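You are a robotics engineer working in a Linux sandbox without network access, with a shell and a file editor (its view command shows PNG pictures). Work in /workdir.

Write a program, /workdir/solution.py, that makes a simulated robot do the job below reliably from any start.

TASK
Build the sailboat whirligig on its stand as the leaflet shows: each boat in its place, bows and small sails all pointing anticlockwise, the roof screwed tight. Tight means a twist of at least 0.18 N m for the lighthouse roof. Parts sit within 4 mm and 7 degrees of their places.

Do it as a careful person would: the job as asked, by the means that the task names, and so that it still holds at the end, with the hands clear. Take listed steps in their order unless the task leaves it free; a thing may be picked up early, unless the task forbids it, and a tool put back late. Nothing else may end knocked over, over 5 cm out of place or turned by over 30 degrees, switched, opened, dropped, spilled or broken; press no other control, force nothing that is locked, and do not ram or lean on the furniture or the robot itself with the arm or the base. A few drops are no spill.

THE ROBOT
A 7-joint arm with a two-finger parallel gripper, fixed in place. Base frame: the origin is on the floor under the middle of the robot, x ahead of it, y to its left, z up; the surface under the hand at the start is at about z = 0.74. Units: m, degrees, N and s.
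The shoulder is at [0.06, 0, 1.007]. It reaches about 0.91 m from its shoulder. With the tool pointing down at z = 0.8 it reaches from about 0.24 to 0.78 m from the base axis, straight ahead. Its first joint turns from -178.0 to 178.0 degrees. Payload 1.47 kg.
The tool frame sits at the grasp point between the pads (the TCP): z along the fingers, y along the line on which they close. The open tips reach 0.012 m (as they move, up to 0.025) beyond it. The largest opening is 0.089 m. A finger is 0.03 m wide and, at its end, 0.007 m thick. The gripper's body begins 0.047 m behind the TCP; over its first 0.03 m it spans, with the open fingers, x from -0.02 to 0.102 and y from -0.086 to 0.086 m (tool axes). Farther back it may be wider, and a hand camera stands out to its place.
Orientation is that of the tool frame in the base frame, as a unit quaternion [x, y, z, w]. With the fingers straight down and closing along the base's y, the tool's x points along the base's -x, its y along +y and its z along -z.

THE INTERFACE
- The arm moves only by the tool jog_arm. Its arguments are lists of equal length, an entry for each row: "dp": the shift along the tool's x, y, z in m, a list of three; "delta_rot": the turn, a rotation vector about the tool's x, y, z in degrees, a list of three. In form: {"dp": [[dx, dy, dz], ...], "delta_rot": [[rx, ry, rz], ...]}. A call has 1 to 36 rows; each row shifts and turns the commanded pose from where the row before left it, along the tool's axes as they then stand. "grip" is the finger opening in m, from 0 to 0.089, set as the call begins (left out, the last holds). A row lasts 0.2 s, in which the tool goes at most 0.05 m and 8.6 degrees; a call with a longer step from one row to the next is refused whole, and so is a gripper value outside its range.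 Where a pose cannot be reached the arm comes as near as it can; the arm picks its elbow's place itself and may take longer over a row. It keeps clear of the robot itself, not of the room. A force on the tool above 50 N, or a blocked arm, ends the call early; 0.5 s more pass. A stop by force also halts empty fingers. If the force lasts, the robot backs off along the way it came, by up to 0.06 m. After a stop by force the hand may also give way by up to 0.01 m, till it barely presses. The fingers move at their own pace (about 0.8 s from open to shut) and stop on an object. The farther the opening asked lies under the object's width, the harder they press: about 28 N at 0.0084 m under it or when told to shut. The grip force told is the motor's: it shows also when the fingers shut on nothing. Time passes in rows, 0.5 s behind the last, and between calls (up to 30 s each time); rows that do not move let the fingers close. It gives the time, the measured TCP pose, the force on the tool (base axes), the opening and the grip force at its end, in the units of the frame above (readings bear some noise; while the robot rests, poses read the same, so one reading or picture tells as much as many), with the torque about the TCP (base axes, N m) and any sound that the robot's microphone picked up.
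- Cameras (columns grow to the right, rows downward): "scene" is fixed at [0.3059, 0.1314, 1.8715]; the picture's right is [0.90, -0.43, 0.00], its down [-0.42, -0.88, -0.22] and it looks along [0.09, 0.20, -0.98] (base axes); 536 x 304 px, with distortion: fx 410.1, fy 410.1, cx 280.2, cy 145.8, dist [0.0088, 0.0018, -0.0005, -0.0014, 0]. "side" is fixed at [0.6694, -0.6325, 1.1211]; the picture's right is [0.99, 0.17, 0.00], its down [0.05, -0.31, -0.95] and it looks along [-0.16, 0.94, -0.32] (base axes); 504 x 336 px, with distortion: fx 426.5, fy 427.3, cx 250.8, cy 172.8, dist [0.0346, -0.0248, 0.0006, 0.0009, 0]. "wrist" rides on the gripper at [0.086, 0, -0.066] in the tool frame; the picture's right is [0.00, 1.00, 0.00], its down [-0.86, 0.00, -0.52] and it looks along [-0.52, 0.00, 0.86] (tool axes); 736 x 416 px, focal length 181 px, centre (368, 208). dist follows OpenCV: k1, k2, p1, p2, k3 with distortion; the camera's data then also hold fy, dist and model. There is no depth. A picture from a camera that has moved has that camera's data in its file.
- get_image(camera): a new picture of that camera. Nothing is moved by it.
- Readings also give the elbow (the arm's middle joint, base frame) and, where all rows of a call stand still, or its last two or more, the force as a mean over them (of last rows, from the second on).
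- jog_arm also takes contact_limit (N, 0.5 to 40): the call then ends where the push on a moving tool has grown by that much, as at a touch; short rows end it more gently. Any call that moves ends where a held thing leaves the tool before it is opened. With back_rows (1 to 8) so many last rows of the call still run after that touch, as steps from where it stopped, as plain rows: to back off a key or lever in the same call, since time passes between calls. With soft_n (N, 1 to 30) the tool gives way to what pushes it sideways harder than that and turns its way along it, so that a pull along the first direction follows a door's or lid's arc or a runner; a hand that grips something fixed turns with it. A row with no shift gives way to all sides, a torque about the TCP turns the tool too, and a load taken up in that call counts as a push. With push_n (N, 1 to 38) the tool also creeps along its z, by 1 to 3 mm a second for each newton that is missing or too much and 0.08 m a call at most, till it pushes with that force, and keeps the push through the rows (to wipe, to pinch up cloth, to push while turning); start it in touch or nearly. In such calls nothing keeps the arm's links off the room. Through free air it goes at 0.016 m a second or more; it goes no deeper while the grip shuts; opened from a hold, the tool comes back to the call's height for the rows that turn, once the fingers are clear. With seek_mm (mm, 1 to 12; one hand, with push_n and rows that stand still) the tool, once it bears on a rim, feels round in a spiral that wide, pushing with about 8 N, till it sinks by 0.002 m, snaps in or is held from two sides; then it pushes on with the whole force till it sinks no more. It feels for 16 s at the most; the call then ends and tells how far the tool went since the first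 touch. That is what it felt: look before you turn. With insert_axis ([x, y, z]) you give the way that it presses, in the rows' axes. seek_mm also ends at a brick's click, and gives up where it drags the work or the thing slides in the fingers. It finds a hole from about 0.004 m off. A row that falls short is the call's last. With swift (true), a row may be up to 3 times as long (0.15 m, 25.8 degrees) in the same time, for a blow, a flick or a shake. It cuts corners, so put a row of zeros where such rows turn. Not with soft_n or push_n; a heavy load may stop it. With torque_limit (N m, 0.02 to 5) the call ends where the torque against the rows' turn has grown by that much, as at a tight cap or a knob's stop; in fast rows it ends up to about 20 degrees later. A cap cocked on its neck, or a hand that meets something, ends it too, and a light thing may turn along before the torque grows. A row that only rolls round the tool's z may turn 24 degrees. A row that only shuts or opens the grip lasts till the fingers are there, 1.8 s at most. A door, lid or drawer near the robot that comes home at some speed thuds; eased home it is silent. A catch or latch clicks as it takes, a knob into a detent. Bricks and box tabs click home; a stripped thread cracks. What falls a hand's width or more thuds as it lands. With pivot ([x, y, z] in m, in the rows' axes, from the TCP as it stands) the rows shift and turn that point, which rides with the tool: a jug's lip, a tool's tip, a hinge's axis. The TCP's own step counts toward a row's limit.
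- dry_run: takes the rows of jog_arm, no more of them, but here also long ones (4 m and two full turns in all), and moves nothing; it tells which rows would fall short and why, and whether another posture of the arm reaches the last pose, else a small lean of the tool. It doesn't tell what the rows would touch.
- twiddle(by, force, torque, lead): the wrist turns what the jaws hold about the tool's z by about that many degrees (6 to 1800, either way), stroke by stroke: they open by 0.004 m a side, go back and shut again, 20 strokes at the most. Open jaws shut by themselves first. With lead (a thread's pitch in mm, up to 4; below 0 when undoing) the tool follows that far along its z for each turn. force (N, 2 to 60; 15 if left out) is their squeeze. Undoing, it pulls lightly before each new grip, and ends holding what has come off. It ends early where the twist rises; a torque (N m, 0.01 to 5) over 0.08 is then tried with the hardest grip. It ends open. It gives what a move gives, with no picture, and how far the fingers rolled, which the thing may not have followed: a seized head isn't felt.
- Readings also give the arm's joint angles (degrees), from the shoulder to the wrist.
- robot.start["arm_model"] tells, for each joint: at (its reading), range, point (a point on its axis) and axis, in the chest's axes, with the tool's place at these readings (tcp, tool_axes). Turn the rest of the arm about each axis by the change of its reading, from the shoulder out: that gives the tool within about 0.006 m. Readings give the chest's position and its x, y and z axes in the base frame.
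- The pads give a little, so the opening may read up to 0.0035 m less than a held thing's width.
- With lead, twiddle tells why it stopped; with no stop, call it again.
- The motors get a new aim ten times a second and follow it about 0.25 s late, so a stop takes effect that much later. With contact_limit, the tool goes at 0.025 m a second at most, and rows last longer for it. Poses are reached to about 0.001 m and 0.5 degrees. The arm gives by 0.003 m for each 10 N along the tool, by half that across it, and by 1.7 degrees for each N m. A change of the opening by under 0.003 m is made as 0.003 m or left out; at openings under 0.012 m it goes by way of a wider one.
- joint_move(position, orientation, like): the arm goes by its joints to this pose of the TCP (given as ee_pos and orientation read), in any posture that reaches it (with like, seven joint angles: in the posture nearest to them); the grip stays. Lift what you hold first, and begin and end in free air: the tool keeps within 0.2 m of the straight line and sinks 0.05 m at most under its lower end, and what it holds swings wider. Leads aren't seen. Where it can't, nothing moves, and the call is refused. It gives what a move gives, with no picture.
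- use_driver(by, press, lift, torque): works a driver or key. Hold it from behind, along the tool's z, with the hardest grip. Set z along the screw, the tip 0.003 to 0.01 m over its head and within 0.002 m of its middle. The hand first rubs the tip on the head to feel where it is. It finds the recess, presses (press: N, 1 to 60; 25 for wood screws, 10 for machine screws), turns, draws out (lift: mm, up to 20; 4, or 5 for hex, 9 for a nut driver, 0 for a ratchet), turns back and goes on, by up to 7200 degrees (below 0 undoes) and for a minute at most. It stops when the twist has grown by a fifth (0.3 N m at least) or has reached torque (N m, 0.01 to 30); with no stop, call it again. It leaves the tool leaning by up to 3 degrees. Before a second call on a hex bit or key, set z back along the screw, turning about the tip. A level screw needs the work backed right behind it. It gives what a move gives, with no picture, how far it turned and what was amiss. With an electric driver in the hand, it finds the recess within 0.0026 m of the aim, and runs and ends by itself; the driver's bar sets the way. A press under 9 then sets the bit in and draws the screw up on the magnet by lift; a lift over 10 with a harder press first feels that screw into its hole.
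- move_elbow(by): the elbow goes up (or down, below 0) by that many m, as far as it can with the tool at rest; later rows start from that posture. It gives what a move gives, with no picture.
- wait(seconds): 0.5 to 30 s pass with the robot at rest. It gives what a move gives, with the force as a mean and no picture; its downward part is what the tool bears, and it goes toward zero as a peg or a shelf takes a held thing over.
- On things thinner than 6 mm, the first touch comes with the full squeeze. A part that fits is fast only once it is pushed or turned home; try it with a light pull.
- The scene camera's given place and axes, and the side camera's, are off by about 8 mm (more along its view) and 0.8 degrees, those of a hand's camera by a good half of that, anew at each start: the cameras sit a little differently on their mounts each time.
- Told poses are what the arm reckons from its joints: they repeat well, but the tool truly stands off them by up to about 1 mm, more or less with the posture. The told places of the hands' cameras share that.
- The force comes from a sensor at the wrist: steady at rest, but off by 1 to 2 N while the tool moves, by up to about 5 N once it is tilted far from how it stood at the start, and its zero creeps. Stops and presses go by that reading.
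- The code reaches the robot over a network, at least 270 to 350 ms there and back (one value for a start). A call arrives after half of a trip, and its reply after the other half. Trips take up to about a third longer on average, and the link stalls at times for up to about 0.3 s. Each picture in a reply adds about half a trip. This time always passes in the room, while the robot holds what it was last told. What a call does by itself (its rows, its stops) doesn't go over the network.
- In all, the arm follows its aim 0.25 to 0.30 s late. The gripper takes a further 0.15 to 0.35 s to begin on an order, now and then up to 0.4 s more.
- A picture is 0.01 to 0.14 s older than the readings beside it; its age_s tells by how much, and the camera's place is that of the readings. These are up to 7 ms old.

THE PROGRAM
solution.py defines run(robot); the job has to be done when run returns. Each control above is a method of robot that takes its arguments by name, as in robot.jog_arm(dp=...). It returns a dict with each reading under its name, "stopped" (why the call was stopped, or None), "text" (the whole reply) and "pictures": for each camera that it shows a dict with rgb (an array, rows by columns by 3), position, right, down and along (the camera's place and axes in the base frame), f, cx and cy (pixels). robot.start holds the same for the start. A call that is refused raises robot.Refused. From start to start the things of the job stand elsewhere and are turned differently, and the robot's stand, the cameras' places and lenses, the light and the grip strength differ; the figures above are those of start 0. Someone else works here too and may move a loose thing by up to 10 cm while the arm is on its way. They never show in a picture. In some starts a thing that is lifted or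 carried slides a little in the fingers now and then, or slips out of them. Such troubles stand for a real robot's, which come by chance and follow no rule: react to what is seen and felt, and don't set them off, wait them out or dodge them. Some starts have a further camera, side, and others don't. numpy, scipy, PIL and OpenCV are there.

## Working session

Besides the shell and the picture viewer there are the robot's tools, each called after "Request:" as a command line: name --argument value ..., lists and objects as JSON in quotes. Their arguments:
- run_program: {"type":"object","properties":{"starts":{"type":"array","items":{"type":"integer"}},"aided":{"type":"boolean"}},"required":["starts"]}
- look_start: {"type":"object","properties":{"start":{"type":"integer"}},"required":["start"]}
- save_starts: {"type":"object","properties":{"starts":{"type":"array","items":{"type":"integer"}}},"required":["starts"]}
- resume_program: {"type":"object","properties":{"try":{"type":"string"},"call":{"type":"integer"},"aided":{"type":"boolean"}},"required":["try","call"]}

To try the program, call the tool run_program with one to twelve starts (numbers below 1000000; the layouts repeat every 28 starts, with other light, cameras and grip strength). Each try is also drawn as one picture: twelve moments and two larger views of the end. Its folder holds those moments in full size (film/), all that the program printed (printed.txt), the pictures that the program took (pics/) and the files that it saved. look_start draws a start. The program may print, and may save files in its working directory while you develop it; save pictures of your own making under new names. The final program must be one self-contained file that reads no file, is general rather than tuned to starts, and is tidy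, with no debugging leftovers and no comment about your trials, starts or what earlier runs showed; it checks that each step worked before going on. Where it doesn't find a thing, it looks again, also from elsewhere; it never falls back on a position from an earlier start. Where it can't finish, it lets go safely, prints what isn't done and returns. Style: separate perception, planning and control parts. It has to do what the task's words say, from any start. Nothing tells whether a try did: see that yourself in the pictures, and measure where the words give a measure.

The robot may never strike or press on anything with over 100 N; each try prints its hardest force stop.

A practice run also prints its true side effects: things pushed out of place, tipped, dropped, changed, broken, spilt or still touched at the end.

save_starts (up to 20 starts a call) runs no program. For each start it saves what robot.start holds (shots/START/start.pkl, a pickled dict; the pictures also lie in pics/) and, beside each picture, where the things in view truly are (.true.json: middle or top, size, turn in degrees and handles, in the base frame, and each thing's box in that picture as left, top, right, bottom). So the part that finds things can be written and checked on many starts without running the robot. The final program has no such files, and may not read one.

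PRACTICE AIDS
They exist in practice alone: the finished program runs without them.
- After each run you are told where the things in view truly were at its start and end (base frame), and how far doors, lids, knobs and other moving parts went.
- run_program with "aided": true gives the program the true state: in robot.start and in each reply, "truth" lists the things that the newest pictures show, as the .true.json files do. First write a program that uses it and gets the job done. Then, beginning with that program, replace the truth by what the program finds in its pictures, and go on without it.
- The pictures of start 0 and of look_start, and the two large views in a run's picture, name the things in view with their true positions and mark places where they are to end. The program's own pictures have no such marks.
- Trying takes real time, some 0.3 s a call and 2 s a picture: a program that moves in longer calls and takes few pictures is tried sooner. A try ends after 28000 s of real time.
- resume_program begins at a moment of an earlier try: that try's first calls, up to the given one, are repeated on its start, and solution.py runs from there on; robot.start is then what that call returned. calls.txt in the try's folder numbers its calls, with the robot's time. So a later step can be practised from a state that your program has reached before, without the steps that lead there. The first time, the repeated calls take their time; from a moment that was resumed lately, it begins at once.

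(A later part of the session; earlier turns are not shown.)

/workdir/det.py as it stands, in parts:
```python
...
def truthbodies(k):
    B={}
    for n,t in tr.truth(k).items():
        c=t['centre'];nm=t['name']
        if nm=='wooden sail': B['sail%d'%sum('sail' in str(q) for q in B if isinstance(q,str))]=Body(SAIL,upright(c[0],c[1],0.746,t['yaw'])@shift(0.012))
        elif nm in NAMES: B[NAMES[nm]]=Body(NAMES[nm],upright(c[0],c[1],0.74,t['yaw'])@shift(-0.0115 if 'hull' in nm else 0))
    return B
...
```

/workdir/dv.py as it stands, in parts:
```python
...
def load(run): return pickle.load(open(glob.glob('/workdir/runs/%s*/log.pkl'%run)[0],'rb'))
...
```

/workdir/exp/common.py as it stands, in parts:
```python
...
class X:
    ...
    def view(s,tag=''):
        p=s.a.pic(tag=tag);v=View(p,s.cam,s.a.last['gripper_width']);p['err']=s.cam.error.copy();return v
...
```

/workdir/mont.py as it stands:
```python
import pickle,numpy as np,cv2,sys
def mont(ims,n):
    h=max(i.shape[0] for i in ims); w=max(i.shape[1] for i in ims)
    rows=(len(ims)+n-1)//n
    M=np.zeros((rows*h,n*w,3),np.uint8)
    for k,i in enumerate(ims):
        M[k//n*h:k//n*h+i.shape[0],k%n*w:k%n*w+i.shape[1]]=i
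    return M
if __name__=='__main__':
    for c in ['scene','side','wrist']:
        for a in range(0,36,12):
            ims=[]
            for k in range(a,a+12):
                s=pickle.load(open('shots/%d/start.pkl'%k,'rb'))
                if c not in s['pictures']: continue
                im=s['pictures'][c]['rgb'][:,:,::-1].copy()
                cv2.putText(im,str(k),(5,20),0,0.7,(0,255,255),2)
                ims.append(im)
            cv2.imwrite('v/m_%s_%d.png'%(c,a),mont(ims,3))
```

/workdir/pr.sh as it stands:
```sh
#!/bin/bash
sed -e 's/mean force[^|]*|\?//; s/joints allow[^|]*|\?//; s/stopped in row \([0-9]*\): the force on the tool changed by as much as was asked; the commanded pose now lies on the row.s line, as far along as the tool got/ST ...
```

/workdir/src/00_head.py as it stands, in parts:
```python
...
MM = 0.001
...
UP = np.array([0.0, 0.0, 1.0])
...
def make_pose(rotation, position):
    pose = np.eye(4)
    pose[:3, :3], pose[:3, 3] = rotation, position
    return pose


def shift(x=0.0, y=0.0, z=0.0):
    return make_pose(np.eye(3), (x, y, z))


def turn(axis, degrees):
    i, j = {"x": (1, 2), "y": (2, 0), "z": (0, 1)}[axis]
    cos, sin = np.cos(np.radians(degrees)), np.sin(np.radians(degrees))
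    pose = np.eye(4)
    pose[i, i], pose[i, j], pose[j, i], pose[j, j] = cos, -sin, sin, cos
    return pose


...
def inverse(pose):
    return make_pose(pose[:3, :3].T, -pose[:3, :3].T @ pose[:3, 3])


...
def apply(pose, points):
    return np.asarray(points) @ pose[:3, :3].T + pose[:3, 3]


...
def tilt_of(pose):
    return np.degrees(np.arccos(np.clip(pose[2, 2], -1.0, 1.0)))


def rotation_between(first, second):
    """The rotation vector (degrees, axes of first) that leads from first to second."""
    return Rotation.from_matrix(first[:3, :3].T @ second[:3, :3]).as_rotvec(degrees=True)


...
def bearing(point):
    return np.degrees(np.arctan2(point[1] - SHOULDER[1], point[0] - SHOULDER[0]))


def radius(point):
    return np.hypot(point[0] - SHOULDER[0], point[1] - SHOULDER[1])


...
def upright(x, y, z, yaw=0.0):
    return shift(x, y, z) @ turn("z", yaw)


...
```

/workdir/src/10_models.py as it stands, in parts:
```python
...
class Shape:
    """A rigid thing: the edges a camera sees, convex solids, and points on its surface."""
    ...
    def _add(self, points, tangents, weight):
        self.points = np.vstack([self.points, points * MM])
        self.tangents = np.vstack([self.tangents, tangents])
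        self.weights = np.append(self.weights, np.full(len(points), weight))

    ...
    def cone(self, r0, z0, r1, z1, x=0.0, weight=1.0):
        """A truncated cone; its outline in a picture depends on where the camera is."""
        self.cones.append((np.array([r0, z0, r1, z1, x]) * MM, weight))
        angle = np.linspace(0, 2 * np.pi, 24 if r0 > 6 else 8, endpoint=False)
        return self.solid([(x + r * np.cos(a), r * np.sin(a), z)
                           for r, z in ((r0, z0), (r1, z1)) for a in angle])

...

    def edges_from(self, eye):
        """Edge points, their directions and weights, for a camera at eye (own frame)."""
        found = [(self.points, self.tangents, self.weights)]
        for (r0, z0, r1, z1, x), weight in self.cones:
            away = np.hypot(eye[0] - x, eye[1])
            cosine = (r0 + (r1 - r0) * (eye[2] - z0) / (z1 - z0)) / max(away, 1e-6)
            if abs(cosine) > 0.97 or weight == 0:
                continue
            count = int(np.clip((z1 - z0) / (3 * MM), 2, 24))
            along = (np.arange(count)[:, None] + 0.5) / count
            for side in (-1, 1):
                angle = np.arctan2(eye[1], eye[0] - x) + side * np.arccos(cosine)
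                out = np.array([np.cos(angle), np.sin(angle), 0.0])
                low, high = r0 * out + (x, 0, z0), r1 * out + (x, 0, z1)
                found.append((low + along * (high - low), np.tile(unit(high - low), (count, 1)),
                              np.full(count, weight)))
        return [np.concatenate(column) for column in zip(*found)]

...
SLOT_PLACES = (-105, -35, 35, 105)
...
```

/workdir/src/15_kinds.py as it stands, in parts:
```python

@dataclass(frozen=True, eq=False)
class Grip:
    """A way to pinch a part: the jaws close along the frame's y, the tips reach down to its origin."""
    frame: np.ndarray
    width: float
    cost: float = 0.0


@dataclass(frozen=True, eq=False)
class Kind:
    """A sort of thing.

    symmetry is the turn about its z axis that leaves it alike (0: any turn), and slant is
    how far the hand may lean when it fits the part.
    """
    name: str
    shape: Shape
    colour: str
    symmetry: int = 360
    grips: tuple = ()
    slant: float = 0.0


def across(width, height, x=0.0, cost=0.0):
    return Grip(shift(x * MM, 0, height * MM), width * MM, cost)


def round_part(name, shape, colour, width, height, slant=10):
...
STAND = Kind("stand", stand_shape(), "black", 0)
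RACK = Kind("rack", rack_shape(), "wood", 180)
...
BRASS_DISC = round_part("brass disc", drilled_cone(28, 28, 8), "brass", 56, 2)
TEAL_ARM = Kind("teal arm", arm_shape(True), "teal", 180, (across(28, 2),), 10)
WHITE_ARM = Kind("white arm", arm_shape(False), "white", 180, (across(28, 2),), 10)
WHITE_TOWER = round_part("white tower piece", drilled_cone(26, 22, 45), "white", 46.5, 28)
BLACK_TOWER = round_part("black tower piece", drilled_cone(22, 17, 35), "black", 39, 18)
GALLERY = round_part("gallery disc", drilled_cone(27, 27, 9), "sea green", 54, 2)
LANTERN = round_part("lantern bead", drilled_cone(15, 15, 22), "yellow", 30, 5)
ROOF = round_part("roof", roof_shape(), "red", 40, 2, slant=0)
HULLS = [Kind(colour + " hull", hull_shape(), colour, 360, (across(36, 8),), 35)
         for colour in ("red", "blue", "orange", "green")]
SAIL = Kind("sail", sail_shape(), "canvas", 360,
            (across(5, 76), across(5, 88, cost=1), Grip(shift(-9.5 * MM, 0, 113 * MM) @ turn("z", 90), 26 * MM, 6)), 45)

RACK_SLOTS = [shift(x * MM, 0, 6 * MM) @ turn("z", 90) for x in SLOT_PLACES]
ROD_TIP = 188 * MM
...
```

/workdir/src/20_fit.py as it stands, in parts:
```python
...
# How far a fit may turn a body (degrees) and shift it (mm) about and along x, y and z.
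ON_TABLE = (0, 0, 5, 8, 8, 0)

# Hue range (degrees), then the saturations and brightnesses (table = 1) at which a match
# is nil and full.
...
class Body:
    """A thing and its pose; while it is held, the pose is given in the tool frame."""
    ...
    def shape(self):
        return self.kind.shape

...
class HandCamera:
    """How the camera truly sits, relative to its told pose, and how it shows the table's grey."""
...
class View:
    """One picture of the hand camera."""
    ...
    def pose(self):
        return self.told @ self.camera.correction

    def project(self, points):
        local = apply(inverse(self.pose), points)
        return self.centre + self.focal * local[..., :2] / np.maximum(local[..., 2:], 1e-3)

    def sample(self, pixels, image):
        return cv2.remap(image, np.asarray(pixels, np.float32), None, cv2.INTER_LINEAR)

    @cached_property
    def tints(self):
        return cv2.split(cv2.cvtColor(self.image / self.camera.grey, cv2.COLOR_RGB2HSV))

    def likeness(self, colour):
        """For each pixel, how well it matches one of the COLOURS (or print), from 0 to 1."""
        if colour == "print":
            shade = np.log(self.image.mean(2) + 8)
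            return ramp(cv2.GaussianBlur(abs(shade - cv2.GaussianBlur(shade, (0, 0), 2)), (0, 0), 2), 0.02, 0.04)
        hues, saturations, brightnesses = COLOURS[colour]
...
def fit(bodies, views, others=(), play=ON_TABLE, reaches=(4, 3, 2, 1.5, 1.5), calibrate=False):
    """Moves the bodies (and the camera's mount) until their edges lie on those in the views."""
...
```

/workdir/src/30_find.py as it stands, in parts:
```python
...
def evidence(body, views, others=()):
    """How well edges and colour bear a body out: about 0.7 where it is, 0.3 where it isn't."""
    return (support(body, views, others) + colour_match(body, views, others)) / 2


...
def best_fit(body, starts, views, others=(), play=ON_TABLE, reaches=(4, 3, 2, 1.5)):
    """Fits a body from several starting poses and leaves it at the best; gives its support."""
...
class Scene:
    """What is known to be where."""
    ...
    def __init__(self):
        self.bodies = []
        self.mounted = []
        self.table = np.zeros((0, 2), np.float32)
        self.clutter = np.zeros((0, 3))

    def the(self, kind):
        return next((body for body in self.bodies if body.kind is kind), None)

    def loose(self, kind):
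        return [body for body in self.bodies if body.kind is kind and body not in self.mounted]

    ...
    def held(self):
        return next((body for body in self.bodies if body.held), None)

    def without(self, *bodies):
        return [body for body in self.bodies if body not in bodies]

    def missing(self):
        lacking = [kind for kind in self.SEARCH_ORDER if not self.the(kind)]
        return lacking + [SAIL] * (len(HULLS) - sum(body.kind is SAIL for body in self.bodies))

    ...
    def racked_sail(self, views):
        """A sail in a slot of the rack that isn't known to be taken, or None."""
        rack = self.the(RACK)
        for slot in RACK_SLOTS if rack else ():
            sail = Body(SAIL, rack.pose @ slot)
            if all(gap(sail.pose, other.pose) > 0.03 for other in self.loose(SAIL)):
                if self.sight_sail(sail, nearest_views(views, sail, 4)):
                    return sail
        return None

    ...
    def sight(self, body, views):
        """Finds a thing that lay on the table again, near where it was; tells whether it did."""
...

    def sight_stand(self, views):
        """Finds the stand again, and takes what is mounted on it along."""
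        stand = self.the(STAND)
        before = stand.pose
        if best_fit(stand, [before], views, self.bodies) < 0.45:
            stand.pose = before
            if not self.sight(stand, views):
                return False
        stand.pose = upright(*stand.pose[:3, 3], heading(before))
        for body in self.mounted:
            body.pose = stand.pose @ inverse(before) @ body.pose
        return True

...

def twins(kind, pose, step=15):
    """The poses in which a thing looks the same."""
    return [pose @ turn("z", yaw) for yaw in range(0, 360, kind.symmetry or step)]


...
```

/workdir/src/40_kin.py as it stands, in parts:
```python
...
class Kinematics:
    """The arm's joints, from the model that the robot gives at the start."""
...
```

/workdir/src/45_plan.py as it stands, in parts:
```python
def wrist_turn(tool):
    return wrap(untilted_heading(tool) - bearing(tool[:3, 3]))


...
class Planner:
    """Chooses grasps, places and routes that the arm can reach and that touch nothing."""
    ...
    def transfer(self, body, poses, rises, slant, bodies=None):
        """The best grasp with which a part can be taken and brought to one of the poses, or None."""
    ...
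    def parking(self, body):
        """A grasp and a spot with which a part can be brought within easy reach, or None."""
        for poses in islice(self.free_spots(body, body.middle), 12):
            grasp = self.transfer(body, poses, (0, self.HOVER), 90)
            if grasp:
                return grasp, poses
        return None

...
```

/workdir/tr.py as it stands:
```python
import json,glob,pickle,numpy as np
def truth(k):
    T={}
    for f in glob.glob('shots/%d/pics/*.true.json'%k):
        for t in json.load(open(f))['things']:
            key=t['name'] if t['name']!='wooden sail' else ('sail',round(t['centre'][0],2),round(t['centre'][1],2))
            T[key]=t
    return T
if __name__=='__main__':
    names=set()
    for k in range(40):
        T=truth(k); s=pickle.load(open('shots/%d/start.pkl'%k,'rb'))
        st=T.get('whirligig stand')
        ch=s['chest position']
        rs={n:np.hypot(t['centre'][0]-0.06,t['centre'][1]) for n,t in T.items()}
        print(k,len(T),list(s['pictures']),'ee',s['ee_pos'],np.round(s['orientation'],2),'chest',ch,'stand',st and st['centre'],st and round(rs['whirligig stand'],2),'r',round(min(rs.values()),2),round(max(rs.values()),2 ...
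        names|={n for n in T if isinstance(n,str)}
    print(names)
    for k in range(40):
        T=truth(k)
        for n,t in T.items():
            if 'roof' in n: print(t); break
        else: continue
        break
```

```bash
cd /workdir && cat > p1.py <<'EOF'
from dv import *
import time,sys
ALL={k.name:k for k in Scene.SEARCH_ORDER+[SAIL]}
def getscene(k):
    B,t,c=pickle.load(open('v/scene%d.pkl'%k,'rb'));s=Scene();s.bodies=[Body(ALL[n],p) for n,p in B];s.table=t;s.clutter=c
    st=pickle.load(open('shots/%d/start.pkl'%k,'rb'))
    return s,Planner(Kinematics(st),s)
if __name__=='__main__':
  for k in map(int,sys.argv[1:]):
    s,P=getscene(k);stand=s.the(STAND);print('#',k,'stand r %.2f'%radius(stand.pose[:3,3]))
    yaw=bearing(stand.pose[:3,3])+45;stand.pose=upright(*stand.pose[:3,3],yaw)
    for kind,h in STACK:
        b=s.the(kind);seat=stand.pose@shift(z=h*MM)@turn('z',90*(kind is WHITE_ARM));t0=time.time()
        top=ROD_TIP-h*MM+0.02
        g=P.transfer(b,twins(kind,seat),(top,),kind.slant)
        print(kind.name,'r %.2f'%radius(b.pose[:3,3]),g and '%.1f tilt %.0f open %.0f wt %.0f'%(g.cost,180-tilt_of(g.tool),g.opening*1000,wrist_turn(g.tool)),'%.2fs'%(time.time()-t0))
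        if not g:
            t0=time.time();r=P.parking(b);print('   park',r and '%.1f tilt %.0f'%(r[0].cost,180-tilt_of(r[0].tool)),'%.2fs'%(time.time()-t0))
        b.pose=seat;s.mounted.append(b)
    for i,kind in enumerate(HULLS):
        b=s.the(kind);seat=stand.pose@shift(z=0.048)@turn('z',90*i)@PEG_SEAT;t0=time.time()
        g=P.transfer(b,[seat],(0,0.04),kind.slant)
        print(kind.name,'r %.2f'%radius(b.pose[:3,3]),g and '%.1f tilt %.0f open %.0f wt %.0f'%(g.cost,180-tilt_of(g.tool),g.opening*1000,wrist_turn(g.tool)),'%.2fs'%(time.time()-t0))
        if not g:
            t0=time.time();r=P.parking(b);print('   park',r and '%.1f tilt %.0f'%(r[0].cost,180-tilt_of(r[0].tool)),'%.2fs'%(time.time()-t0))
        b.pose=seat;s.mounted.append(b)
    for kind in sorted(HULLS,key=lambda k:-radius(s.the(k).pose[:3,3])):
        seat=s.the(kind).pose@SLOT_SEAT;t0=time.time()
        G=[(P.transfer(b,[seat],(0,0.04),SAIL.slant),b) for b in s.loose(SAIL)]
        print('sail',kind.name,[(round(radius(b.pose[:3,3]),2),g and round(g.cost,1),g and round(180-tilt_of(g.tool))) for g,b in G],'%.2fs'%(time.time()-t0))
        G=[q for q in G if q[0]]
        if G:
            g,b=min(G,key=lambda q:q[0].cost);b.pose=seat;s.mounted.append(b)
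EOF
python3 p1.py 0 9 11
```

```text
# 0 stand r 0.45
brass disc r 0.74 1.0 tilt 10 open 74 wt -2 0.42s
teal arm r 0.59 0.4 tilt 0 open 46 wt -16 0.02s
white arm r 0.60 2.2 tilt 0 open 38 wt -26 0.17s
white tower piece r 0.54 0.0 tilt 0 open 64 wt -6 0.02s
black tower piece r 0.80 None 0.92s
   park 2.0 tilt 20 0.91s
gallery disc r 0.49 0.0 tilt 0 open 72 wt 2 0.03s
lantern bead r 0.63 0.0 tilt 0 open 48 wt -0 0.03s
roof r 0.60 0.0 tilt 0 open 58 wt -5 0.03s
red hull r 0.66 2.7 tilt 0 open 54 wt -55 0.13s
blue hull r 0.57 2.8 tilt 0 open 54 wt 98 0.15s
orange hull r 0.50 3.0 tilt 0 open 54 wt 11 0.14s
green hull r 0.40 2.4 tilt 0 open 54 wt 15 0.10s
sail red hull [(np.float64(0.52), np.float64(0.8), 0), (np.float64(0.58), np.float64(0.8), 0), (np.float64(0.65), np.float64(0.8), 0), (np.float64(0.72), np.float64(1.9), 10)] 0.34s
sail green hull [(np.float64(0.58), np.float64(1.1), 0), (np.float64(0.65), np.float64(1.1), 0), (np.float64(0.72), np.float64(2.3), 10)] 0.39s
sail blue hull [(np.float64(0.58), np.float64(0.7), 0), (np.float64(0.72), np.float64(1.7), 10)] 0.22s
sail orange hull [(np.float64(0.72), np.float64(2.2), 10)] 0.30s
# 9 stand r 0.37
brass disc r 0.82 None 0.88s
   park 3.0 tilt 28 2.12s
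teal arm r 0.60 0.5 tilt 0 open 46 wt -35 0.03s
white arm r 0.60 0.4 tilt 0 open 46 wt -16 0.02s
white tower piece r 0.61 0.0 tilt 0 open 64 wt 2 0.03s
black tower piece r 0.61 0.0 tilt 0 open 57 wt 4 0.03s
gallery disc r 0.68 0.0 tilt 0 open 72 wt -6 0.02s
lantern bead r 0.67 0.0 tilt 0 open 48 wt -3 0.03s
roof r 0.60 0.0 tilt 0 open 58 wt -5 0.03s
red hull r 0.57 2.8 tilt 0 open 54 wt 2 0.18s
blue hull r 0.42 2.9 tilt 0 open 54 wt 107 0.20s
orange hull r 0.55 2.3 tilt 0 open 54 wt -25 0.12s
green hull r 0.52 2.8 tilt 0 open 54 wt -72 0.20s
sail red hull [(np.float64(0.6), np.float64(0.8), 0), (np.float64(0.66), np.float64(0.8), 0), (np.float64(0.73), np.float64(2.8), 20), (np.float64(0.79), np.float64(9.9), 28)] 1.74s
sail green hull [(np.float64(0.66), np.float64(1.1), 0), (np.float64(0.73), np.float64(3.3), 20), (np.float64(0.79), np.float64(9.9), 28)] 1.80s
sail blue hull [(np.float64(0.73), None, None), (np.float64(0.79), None, None)] 1.79s
sail orange hull [(np.float64(0.73), np.float64(3.2), 20), (np.float64(0.79), np.float64(9.4), 28)] 1.47s
# 11 stand r 0.64
brass disc r 0.76 1.0 tilt 10 open 74 wt -4 0.44s
teal arm r 0.61 0.4 tilt 0 open 46 wt -9 0.02s
white arm r 0.39 0.9 tilt 0 open 46 wt 84 0.02s
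white tower piece r 0.57 0.4 tilt 0 open 64 wt -62 0.06s
black tower piece r 0.73 1.0 tilt 10 open 57 wt 7 0.46s
gallery disc r 0.69 0.0 tilt 0 open 72 wt -7 0.03s
lantern bead r 0.68 0.0 tilt 0 open 48 wt 0 0.03s
roof r 0.50 0.0 tilt 0 open 58 wt -7 0.03s
red hull r 0.50 5.5 tilt 10 open 46 wt 51 0.48s
blue hull r 0.65 2.4 tilt 0 open 54 wt 35 0.18s
orange hull r 0.58 2.8 tilt 0 open 54 wt -93 0.16s
green hull r 0.57 3.8 tilt 10 open 54 wt 124 0.23s
sail red hull [(np.float64(0.49), np.float64(1.6), 10), (np.float64(0.54), np.float64(1.7), 10), (np.float64(0.6), np.float64(1.7), 10), (np.float64(0.66), np.float64(1.7), 10)] 0.38s
sail green hull [(np.float64(0.54), np.float64(3.2), 20), (np.float64(0.6), np.float64(3.2), 20), (np.float64(0.66), None, None)] 1.26s
sail orange hull [(np.float64(0.54), np.float64(1.1), 0), (np.float64(0.66), np.float64(1.1), 0)] 0.21s
sail blue hull [(np.float64(0.54), np.float64(0.6), 0)] 0.08s
```

```bash
cd /workdir && df -h . | tail -1; ls runs/014_start3 runs/014_start3/pics | head -30; cat runs/014_start3/pics/$(ls runs/014_start3/pics | grep json | head -1); echo; head -20 runs/014_start3/calls.txt | cut -c1-200; ./pr.sh 012 420 | tail -32; python3 - <<'EOF'
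import sys; sys.argv=['x']
from det import *
for k in range(28):
    B=truthbodies(k)
    if STAND not in B: print(k,'no stand'); continue
    c=B[STAND].pose[:2,3]
    d={ (q if isinstance(q,str) else q.name):np.linalg.norm(apply(b.pose,b.shape.skin)[:,:2]-c,axis=1).min() for q,b in B.items() if q is not STAND}
    print(k,'%.2f'%radius(c),' '.join('%s:%.0f'%(n.replace(' ','')[:7],v*1000) for n,v in sorted(d.items(),key=lambda i:i[1]) if v<0.19))
EOF
```

```text
/dev/vda        252G  2.1G   80G   3% /
runs/014_start3:
calls.txt
film
film.png
pics
printed.txt
solution.py

runs/014_start3/pics:
000_scene.json
000_scene.png
000_side.json
000_side.png
000_wrist.json
000_wrist.png
{"position": [0.2613, -0.3289, 1.8308], "right": [0.8095, -0.5872, 0.0], "down": [-0.5602, -0.7724, -0.2994], "along": [0.1758, 0.2423, -0.9541], "f": 300.8, "cx": 280.2, "cy": 145.8, "fy": 300.8, "dist": [0.0088, 0.0018, -0.0005, -0.0014, 0], "model": "radial", "age_s": 0.041}
1 1.5 s jog_arm
2 5.8 s joint_move
3 7.7 s joint_move
4 9.4 s joint_move
5 10.8 s joint_move
6 12.2 s joint_move
7 14.1 s joint_move
8 16.9 s joint_move
9 20.4 s joint_move
10 25.2 s joint_move
11 29.2 s joint_move
12 36.1 s joint_move
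13 40.0 s joint_move
14 42.0 s joint_move
15 44.7 s joint_move
16 47.8 s joint_move
go [ 0.5465 -0.4162  0.7693] err [-1.4  0.3 -0.1] [0. 0. 0.] None t 570.8 F [-0.3, -0.9, -0.6] [0.07, -0.08, 0.07] w 0.0601 0.1 [-43, 39, 3, 120, 4, -19, -4] 
go [ 0.5465 -0.4162  1.02  ] err [-1.8 -1.  -0.5] [ 0.11  0.07 -0.22] None t 573.0 F [-0.4, -1.0, -1.0] [0.06, -0.11, 0.09] w 0.0601 0.1 [-39, 9, -2, 116, 2, 16, -2] 
travel [ 0.5528 -0.4213  0.826 ] err [-2.   0.6 -0.4] [ 0.24 -0.33 -0.33] None t 576.6 F [0.0, -0.7, -0.4] [0.12, 0.0, 0.0] w 0.0601 0.1 [-39, 43, -3, 79, 3, 58, -2] 
roof refit [-2.0927 -0.1624  0.    ] 0.7618488331844253
go [ 0.5507 -0.4214  0.766 ] err [ 0.4 -0.8  0.4] [0.04 0.11 0.18] None t 580.3 F [0.0, -0.5, -0.6] [0.09, 0.0, 0.0] w 0.0601 0.1 [-38, 48, -3, 79, 3, 52, -2] 
go [ 0.5507 -0.4214  0.766 ] err [ 0.4 -0.8  0.5] [0.04 0.11 0.18] None t 582.4 F [0.1, -0.6, -0.7] [0.1, 0.01, 0.0] w 0.0402 28.4 [-38, 48, -3, 79, 3, 52, -2] 
go [ 0.5507 -0.4214  0.806 ] err [ 0.6 -0.9  0.3] [0.04 0.11 0.18] None t 584.5 F [-0.1, -0.4, -0.9] [0.06, -0.01, 0.0] w 0.0402 27.6 [-38, 45, -3, 79, 3, 57, -2] 
held [-1.0985  0.0825 26.6842] d [-0.2388  0.0825 -0.    ] [-0.  0. -0.] 0.63
travel [ 0.5344 -0.0701  1.0087] err [ 0.8 -0.6  1. ] [0.02 0.23 0.04] None t 589.5 F [0.2, -0.6, -0.5] [0.09, 0.02, 0.0] w 0.0402 27.6 [-17, 1, 8, 109, 0, 70, 0] 
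jm [ -8.   1.   0. 109.   0.  70.   0.] [ 0.5344 -0.0701  1.0087] err [ 0.5  0.2 -0.2] [ 0.02  0.23 -0.08] None t 590.7 F [0.2, -0.6, -0.9] [0.1, 0.03, 0.01] w 0.0402 27.9 [-16, 1, 8, 109, 0, 70, 0] 
go [ 0.5344 -0.0701  0.9587] err [-0.4 -0.1 -0.1] [-0.03 -0.34 -0.08] None t 592.4 F [0.0, -0.6, -0.9] [0.11, 0.0, 0.01] w 0.0402 27.6 [-16, 2, 8, 116, 0, 62, 0] 
go [ 0.5344 -0.0701  0.9587] err [ 0.1 -0.4  0.4] [ 0.03  0.34 -0.08] None t 593.6 F [0.1, -0.5, -0.8] [0.08, 0.02, 0.01] w 0.0402 28.3 [-16, 3, 8, 115, 0, 62, 0] 
go [ 0.5344 -0.0701  0.9387] err [-0.7  0.2  9.9] [ 0.03  0.46 -0.08] STOP4 t 595.2 F [-0.1, -0.2, -0.1] [0.05, 0.0, 0.02] w 0.0402 28.1 [-16, 3, 8, 116, 0, 61, 0] STOP4
tw [ 0.5331 -0.0699  0.9477] err [0. 0. 0.] [0. 0. 0.] None t 626.6 F [0.0, -0.6, -0.5] [0.1, -0.01, 0.01] w 0.0601 0.0 [-11, 3, 3, 117, 0, 60, 0] fingers rolled: 360.0|strokes: 4
go [ 0.5337 -0.0699  0.9477] err [-0.7  0.3  0.1] [-0.13 -0.22  0.04] None t 627.9 F [0.1, -0.5, -0.6] [0.09, 0.02, 0.01] w 0.0601 0.1 [-11, 3, 3, 117, 0, 60, 0] 
tw [ 0.5329 -0.0695  0.9468] err [0. 0. 0.] [0. 0. 0.] None t 658.7 F [-0.1, -0.5, -0.4] [0.08, -0.01, 0.01] w 0.0601 0.1 [-8, 3, 0, 117, 0, 60, 0] fingers rolled: 360.0|strokes: 4
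go [ 0.5337 -0.0699  0.9468] err [-0.1 -0.7 -0.1] [ 0.11 -0.12 -0.08] None t 659.9 F [-0.2, -0.6, -0.5] [0.1, -0.03, 0.02] w 0.0601 0.1 [-8, 3, 0, 117, 0, 60, 0] 
tw [ 0.5328 -0.0698  0.9461] err [0. 0. 0.] [0. 0. 0.] None t 691.4 F [-0.2, -0.6, -0.5] [0.1, -0.04, 0.01] w 0.0601 0.1 [-6, 3, -2, 117, 1, 60, 0] fingers rolled: 360.0|strokes: 4
go [ 0.5337 -0.0699  0.9461] err [0.2 0.1 0. ] [ 0.2  -0.36  0.15] None t 692.6 F [-0.3, -0.6, -0.6] [0.1, -0.05, 0.0] w 0.0601 0.0 [-6, 3, -2, 117, 0, 60, 0] 
tw [ 0.5331 -0.0699  0.9453] err [0. 0. 0.] [0. 0. 0.] None t 723.8 F [-0.3, -0.6, -0.8] [0.1, -0.04, 0.0] w 0.0601 0.0 [-6, 3, -3, 117, 1, 60, 0] fingers rolled: 360.0|strokes: 4
go [ 0.5337 -0.0699  0.9453] err [-0.6  0.   0.1] [ 0.34 -0.03  0.04] None t 725.0 F [-0.2, -0.7, -0.9] [0.12, -0.02, 0.0] w 0.0601 0.1 [-6, 3, -3, 117, 1, 60, 0] 
tw [ 0.5333 -0.0697  0.9457] err [0. 0. 0.] [0. 0. 0.] the twist at the wrist rose to the torque asked for t 742.7 F [-0.3, -0.6, -0.9] [0.09, -0.04, 0.0] w 0.0597 0.0 [-6, 3, -3, 117, 0, 60, -10] fingers rolled: 41.0|strokes: 2|stopped: the twist at the wrist rose to the torque asked for
go [ 0.5337 -0.0699  0.9457] err [-0.7 -0.1  0.1] [-0.12 -0.11 -0.19] None t 744.1 F [-0.2, -0.8, -0.7] [0.13, -0.03, 0.0] w 0.0597 0.2 [-5, 3, -3, 117, 0, 60, 0] 
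go [ 0.5337 -0.0699  1.0157] err [ 0.  -0.4 -0.2] [-0.12 -0.11 -0.19] None t 745.9 F [0.0, -1.2, -1.3] [0.17, 0.0, 0.01] w 0.0597 0.1 [-5, 0, -3, 109, 0, 71, 0] 
TURN
travel [ 0.4264 -0.1232  0.87  ] err [-0.8  0.2 -0. ] [-0.    0.   -0.16] None t 751.4 F [-0.3, -0.6, -0.8] [0.1, -0.04, 0.01] w 0.0 20.4 [1, -8, -19, 143, -4, 45, -148] 
go [ 0.4264 -0.1232  0.82  ] err [-0.7  0.4  0.4] [ 0.1  -0.05 -0.16] None t 754.3 F [-0.4, -1.1, -0.9] [0.16, -0.04, 0.01] w 0.0 20.6 [1, -1, -20, 145, 0, 36, -150] 
go [ 0.4294 -0.1287  0.82  ] err [-1.2  1.8  0.3] [ 0.19  0.17 -0.03] None t 755.7 F [-3.1, 2.5, 0.6] [0.14, 0.01, -0.02] w 0.0 20.2 [1, 0, -20, 144, 0, 36, -154] 
go [ 0.4326 -0.134   0.82  ] err [-4.1  5.6 -0.8] [ 0.02  0.36 -1.79] STOP2 t 757.1 F [0.0, -1.0, -0.9] [0.14, 0.01, 0.01] w 0.0 20.4 [1, 0, -20, 144, 0, 36, -155] STOP2
go [ 0.4361 -0.1392  0.82  ] err [-6.3  8.  -1.5] [ 0.27  0.76 -2.33] STOP2 t 758.5 F [-0.2, -0.9, -0.9] [0.14, -0.03, 0.0] w 0.0 20.5 [0, 1, -20, 143, 0, 37, -159] STOP2
go [ 0.4398 -0.1442  0.82  ] err [-7.2 10.2 -1.2] [ 0.07  0.58 -3.15] STOP1 t 760.0 F [-0.3, -0.7, -0.7] [0.11, -0.05, 0.0] w 0.0 20.0 [0, 1, -20, 143, 1, 36, -161] STOP1
go [ 0.4326 -0.134   1.0188] err [-1.1  0.2  0.6] [-0.19 -0.18 -0.58] None t 762.3 F [-0.5, -0.9, -0.8] [0.14, -0.05, 0.0] w 0.0 20.4 [0, -17, -18, 124, -5, 72, -155] 
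0 0.46 tealarm:116 orangeh:134
1 0.49 tealarm:139 orangeh:140 brassdi:149 gallery:166
2 0.53 tealarm:101 gallery:131 whitear:154
3 0.50 greenhu:125 tealarm:131
4 0.32 tealarm:105 brassdi:153
5 0.50 lantern:116 redhull:136 whitear:152 whiteto:161 tealarm:182
6 0.43 tealarm:107 whiteto:117 redhull:182
7 0.44 greenhu:110 orangeh:120 blackto:141 lantern:160 brassdi:178 tealarm:189
8 0.38 greenhu:115 tealarm:132 orangeh:189
9 0.37 redhull:155 orangeh:168 bluehul:171 greenhu:177
10 0.47 tealarm:127 brassdi:145 orangeh:150 gallery:164 whitear:175 redhull:176
11 0.64 redhull:104 whiteto:129 tealarm:165 lantern:167
12 0.51 orangeh:87 blackto:155 brassdi:155 tealarm:172 lantern:180
13 0.58 tealarm:125 whitear:155 gallery:188
14 0.47 tealarm:106 redhull:117 brassdi:131 whiteto:138 whitear:180
15 0.48 greenhu:117 brassdi:125 tealarm:172 redhull:174 orangeh:181
16 0.34 tealarm:115 gallery:146
17 0.45 orangeh:95 lantern:107 redhull:122 brassdi:166 gallery:179
18 0.63 whitear:117 tealarm:124 orangeh:133 blackto:162 gallery:168
19 0.37 gallery:124 tealarm:140 orangeh:173
20 0.58 blackto:189 whitear:189
21 0.55 orangeh:139 sail3:146 whitear:147 sail2:181
22 0.52 whitear:169 lantern:174 gallery:178 brassdi:180
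23 0.65 whiteto:156 greenhu:175 brassdi:189
24 0.33 whitear:140 redhull:156 whiteto:189
25 0.48 gallery:121 blackto:132 redhull:137 tealarm:187
26 0.62 tealarm:129 whiteto:137 brassdi:150 whitear:180
27 0.49 redhull:121 whiteto:138 brassdi:139 whitear:141 orangeh:176
```

```bash
cd /workdir && ls runs/016_start0/pics | head -8 && python3 - <<'EOF'
import re
p='src/15_kinds.py';s=open(p).read()
i=s.index('RACK_SLOTS = ')
s=s[:i]+'''

@dataclass(frozen=True, eq=False)
class Joint:
    """Where a part sits on the thing that bears it, and how far it slides down to get there."""
    kind: Kind
    base: Kind
    offset: np.ndarray
    depth: float


def on_rod(kind, height):
    return Joint(kind, STAND, shift(z=height * MM), (188 - height) * MM)


def on_peg(kind, arm, end):
    return Joint(kind, arm, turn("z", end) @ shift(122 * MM, 0, 13 * MM) @ turn("z", 90), 15 * MM)


RACK_JOINTS = [Joint(SAIL, RACK, shift(x * MM, 0, 6 * MM) @ turn("z", 90), 14 * MM) for x in SLOT_PLACES]
ROD_JOINTS = [on_rod(BRASS_DISC, 40), on_rod(TEAL_ARM, 48), Joint(WHITE_ARM, TEAL_ARM, turn("z", 90), 140 * MM),
              on_rod(WHITE_TOWER, 66), on_rod(BLACK_TOWER, 111), on_rod(GALLERY, 146), on_rod(LANTERN, 155)]
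ROOF_JOINT = on_rod(ROOF, 177)
HULL_JOINTS = [on_peg(HULLS[0], TEAL_ARM, 0), on_peg(HULLS[1], WHITE_ARM, 0),
               on_peg(HULLS[2], TEAL_ARM, 180), on_peg(HULLS[3], WHITE_ARM, 180)]
SAIL_JOINTS = [Joint(SAIL, hull, shift(26 * MM, 0, 10 * MM), 14 * MM) for hull in HULLS]
'''
open(p,'w').write(s)

p='src/10_models.py';s=open(p).read()
s=s.replace('''    def edges_from(self, eye):''','''    def distance(self, pose, points, far=0.04):
        """About how far the nearest of the points lies from the shape at a pose; far at most."""
        local = apply(inverse(pose), points)
        local = local[np.linalg.norm(local - self.middle, axis=1) < self.extent + far]
        return min((local @ planes[:, :3].T + planes[:, 3]).max(1).min(initial=far) for planes in self.solids)

    def edges_from(self, eye):''')
open(p,'w').write(s)

p='src/30_find.py';s=open(p).read()
s=s.replace('''        for slot in RACK_SLOTS if rack else ():
            sail = Body(SAIL, rack.pose @ slot)
''','''        for joint in RACK_JOINTS if rack else ():
            sail = Body(SAIL, self.seat(joint))
''')
s=s.replace('''    def missing(self):''','''    def seat(self, joint):
        return self.the(joint.base).pose @ joint.offset

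    def missing(self):''')
open(p,'w').write(s)
EOF
```

```text
000_scene.json
000_scene.png
000_side.json
000_side.png
000_wrist.json
000_wrist.png
005_wrist.json
005_wrist.png
```

```bash
cd /workdir && python3 - <<'EOF'
p='src/15_kinds.py';s=open(p).read()
s=s.replace('''def on_rod(kind, height):
    return Joint(kind, STAND, shift(z=height * MM), (188 - height) * MM)''','''def on_rod(kind, height, yaw=0):
    return Joint(kind, STAND, upright(0, 0, height * MM, yaw), (188 - height) * MM)''')
s=s.replace('''Joint(WHITE_ARM, TEAL_ARM, turn("z", 90), 140 * MM),
              on_rod(WHITE_TOWER, 66), on_rod''','''on_rod(WHITE_ARM, 48, 90), on_rod(WHITE_TOWER, 66),
              on_rod''')
open(p,'w').write(s)

p='src/10_models.py';s=open(p).read()
s=s.replace('''        self.cones.append((np.array([r0, z0, r1, z1, x]) * MM, weight))''','''        self.cones.append((np.array([x, 0, z0]) * MM, np.array([r0, r1, z1 - z0]) * MM, weight))''')
s=s.replace('''        for (r0, z0, r1, z1, x), weight in self.cones:
            away = np.hypot(eye[0] - x, eye[1])
            cosine = (r0 + (r1 - r0) * (eye[2] - z0) / (z1 - z0)) / max(away, 1e-6)
            if abs(cosine) > 0.97 or weight == 0:
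                continue
            count = int(np.clip((z1 - z0) / (3 * MM), 2, 24))
            along = (np.arange(count)[:, None] + 0.5) / count
            for side in (-1, 1):
                angle = np.arctan2(eye[1], eye[0] - x) + side * np.arccos(cosine)
                out = np.array([np.cos(angle), np.sin(angle), 0.0])
                low, high = r0 * out + (x, 0, z0), r1 * out + (x, 0, z1)
''','''        for foot, (r0, r1, height), weight in self.cones:
            x, y, z = eye - foot
            cosine = (r0 + (r1 - r0) * z / height) / max(np.hypot(x, y), 1e-6)
            if abs(cosine) > 0.97:
                continue
            count = int(np.clip(height / (3 * MM), 2, 24))
            along = (np.arange(count)[:, None] + 0.5) / count
            for side in (-1, 1):
                angle = np.arctan2(y, x) + side * np.arccos(cosine)
                out = np.array([np.cos(angle), np.sin(angle), 0.0])
                low, high = foot + r0 * out, foot + r1 * out + height * UP
''')
s=s.replace('''    @cached_property
    def boxes(self):''','''    def join(self, other, pose):
        """Adds another shape, which stands upright at a pose."""
        self._add(apply(pose, other.points) / MM, other.tangents @ pose[:3, :3].T, other.weights)
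        self.cones += [(apply(pose, foot), sizes, weight) for foot, sizes, weight in other.cones]
        self.solids += [planes @ inverse(pose) for planes in other.solids]
        self.corners += [apply(pose, corners) for corners in other.corners]

    @cached_property
    def boxes(self):''')
open(p,'w').write(s)

p='src/30_find.py';s=open(p).read()
i=s.index('    def sight_stand(self');j=s.index('def twins(')
s=s[:i]+'''    def sight_whirligig(self, views):
        """Finds the stand again, as one body with all that is mounted on it."""
        parts = [self.the(STAND)] + self.mounted
        shape, before, others = Shape(), parts[0].pose, self.without(*parts)
        for part in parts:
            shape.join(part.shape, inverse(before) @ part.pose)
        whole = Body(Kind("whirligig", shape, STAND.colour), before)
        yaws = (0, -4, 4, -8, 8, -12, 12) if self.the(TEAL_ARM) in parts else (0,)
        seen = best_fit(whole, [before @ turn("z", yaw) for yaw in yaws], views, others) > 0.4
        if seen:
            for part in parts:
                part.pose = whole.pose @ inverse(before) @ part.pose
        return seen

    def sight_seat(self, joint, views):
        """Finds again, closely, the thing that a part is to sit on."""
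        base = self.the(joint.base)
        seen = self.sight(base, views) if base.kind is RACK else self.sight_whirligig(views)
        fit([base], views, self.bodies, (0, 0, 2 * bool(base.kind.symmetry), 1.5, 1.5, 0), reaches=(2, 1.5, 1.5))
        return seen

    def sight_mounted(self, body, seat, views):
        """How far above its seat a part is seen to be, or None if it isn't seen there."""
        probe = Body(body.kind, seat)
        starts = [shift(z=rise * MM) @ seat for rise in (0, 5, 10, 15)]
        best_fit(probe, starts, views, self.without(body), (1, 1, 2, 0.3, 0.3, 3))
        return probe.pose[2, 3] - seat[2, 3] if evidence(probe, views, self.without(body)) > 0.4 else None

    def seize(self, body, view, hold):
        """Notes that the jaws have shut on a part, which centres it and squares it between them."""
        pose = inverse(view.tool) @ body.pose
        pinched = apply(hold, (0, 0, 0))
        meant = turn("y", rotation_between(inverse(pose), hold)[1]) @ inverse(hold)
        body.pose = shift(*(apply(pose, pinched) - apply(meant, pinched)) * (1, 0, 1)) @ meant
        body.held = True
        self.held_as_seen = self.pose_in_hand(body.pose, [body.pose], view)[1]

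    def pose_in_hand(self, pose, starts, view):
        probe = Body(self.held.kind, pose, held=True)
        return best_fit(probe, starts, [view], self.without(self.held), IN_HAND, (3, 2, 1.5, 1.5)), probe.pose

    def sight_held(self, view):
        """Follows a part that has slid in the fingers, and finds its place in them closely."""
        body, before = self.held, self.held_as_seen
        merit, pose = self.pose_in_hand(before, [before], view)
        fit([body], [view], self.bodies, (0, 0, 0, 3, 1, 0), reaches=(3, 2, 1.5))
        return merit > 0.3


'''+s[j:]
s=s.replace('''        self.table = np.zeros((0, 2), np.float32)
''','''        self.held_as_seen = None
        self.table = np.zeros((0, 2), np.float32)
''')
open(p,'w').write(s)
p='src/20_fit.py';s=open(p).read()
s=s.replace('''ON_TABLE = (0, 0, 5, 8, 8, 0)
''','''ON_TABLE = (0, 0, 5, 8, 8, 0)
IN_HAND = (0, 5, 0, 4, 0.5, 4)
''')
open(p,'w').write(s)
EOF
python3 - <<'EOF'
from dv import *
for k in (0,3,7,12,21,33):
    s=pickle.load(open('shots/%d/start.pkl'%k,'rb'));v=View(s['pictures']['wrist'],HandCamera(),0.08)
    T=make_pose(Rotation.from_quat(s['orientation']).as_matrix(),s['ee_pos']);print(k,(inverse(T)@v.tool)[:3,3]*1000,rotation_between(T,v.tool),v.focal,v.size)
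L=load('016_start0')
for p in L[:6]:
    v=View(p,HandCamera(),0.08);r=p['reading'];T=make_pose(Rotation.from_quat(r['orientation']).as_matrix(),r['ee_pos']);print((inverse(T)@v.tool)[:3,3]*1000,rotation_between(T,v.tool))
EOF
```

```text
0 [ 0.0951 -0.1241 -0.0064] [-0.0566 -0.0042 -0.0064] 180.6 [736 416]
3 [0.004  0.2566 0.4056] [ 0.0535  0.0037 -0.0306] 180.6 [736 416]
7 [-0.0066 -0.0063  0.1615] [-0.0279  0.0229  0.008 ] 180.6 [736 416]
12 [-0.2077  0.4778  0.3536] [0.0227 0.0174 0.0514] 180.6 [736 416]
21 [-0.087  -0.4504 -0.1555] [ 0.067  -0.0186  0.114 ] 180.6 [736 416]
33 [-0.1598 -0.0785  0.0514] [0.0172 0.0341 0.0569] 180.6 [736 416]
[ 0.3327 -0.0034  0.4334] [-0.011   0.0271  0.0833]
[0.062  0.4645 0.2897] [0.1184 0.0118 0.0944]
[0.2967 0.3621 0.2507] [0.0764 0.0802 0.0819]
[0.072  0.2975 0.2595] [-0.0121  0.01   -0.0135]
[0.1042 0.3458 0.086 ] [-0.131   0.0397  0.1482]
[-0.1399  0.4132  0.3259] [-0.023   0.0275  0.0205]
```

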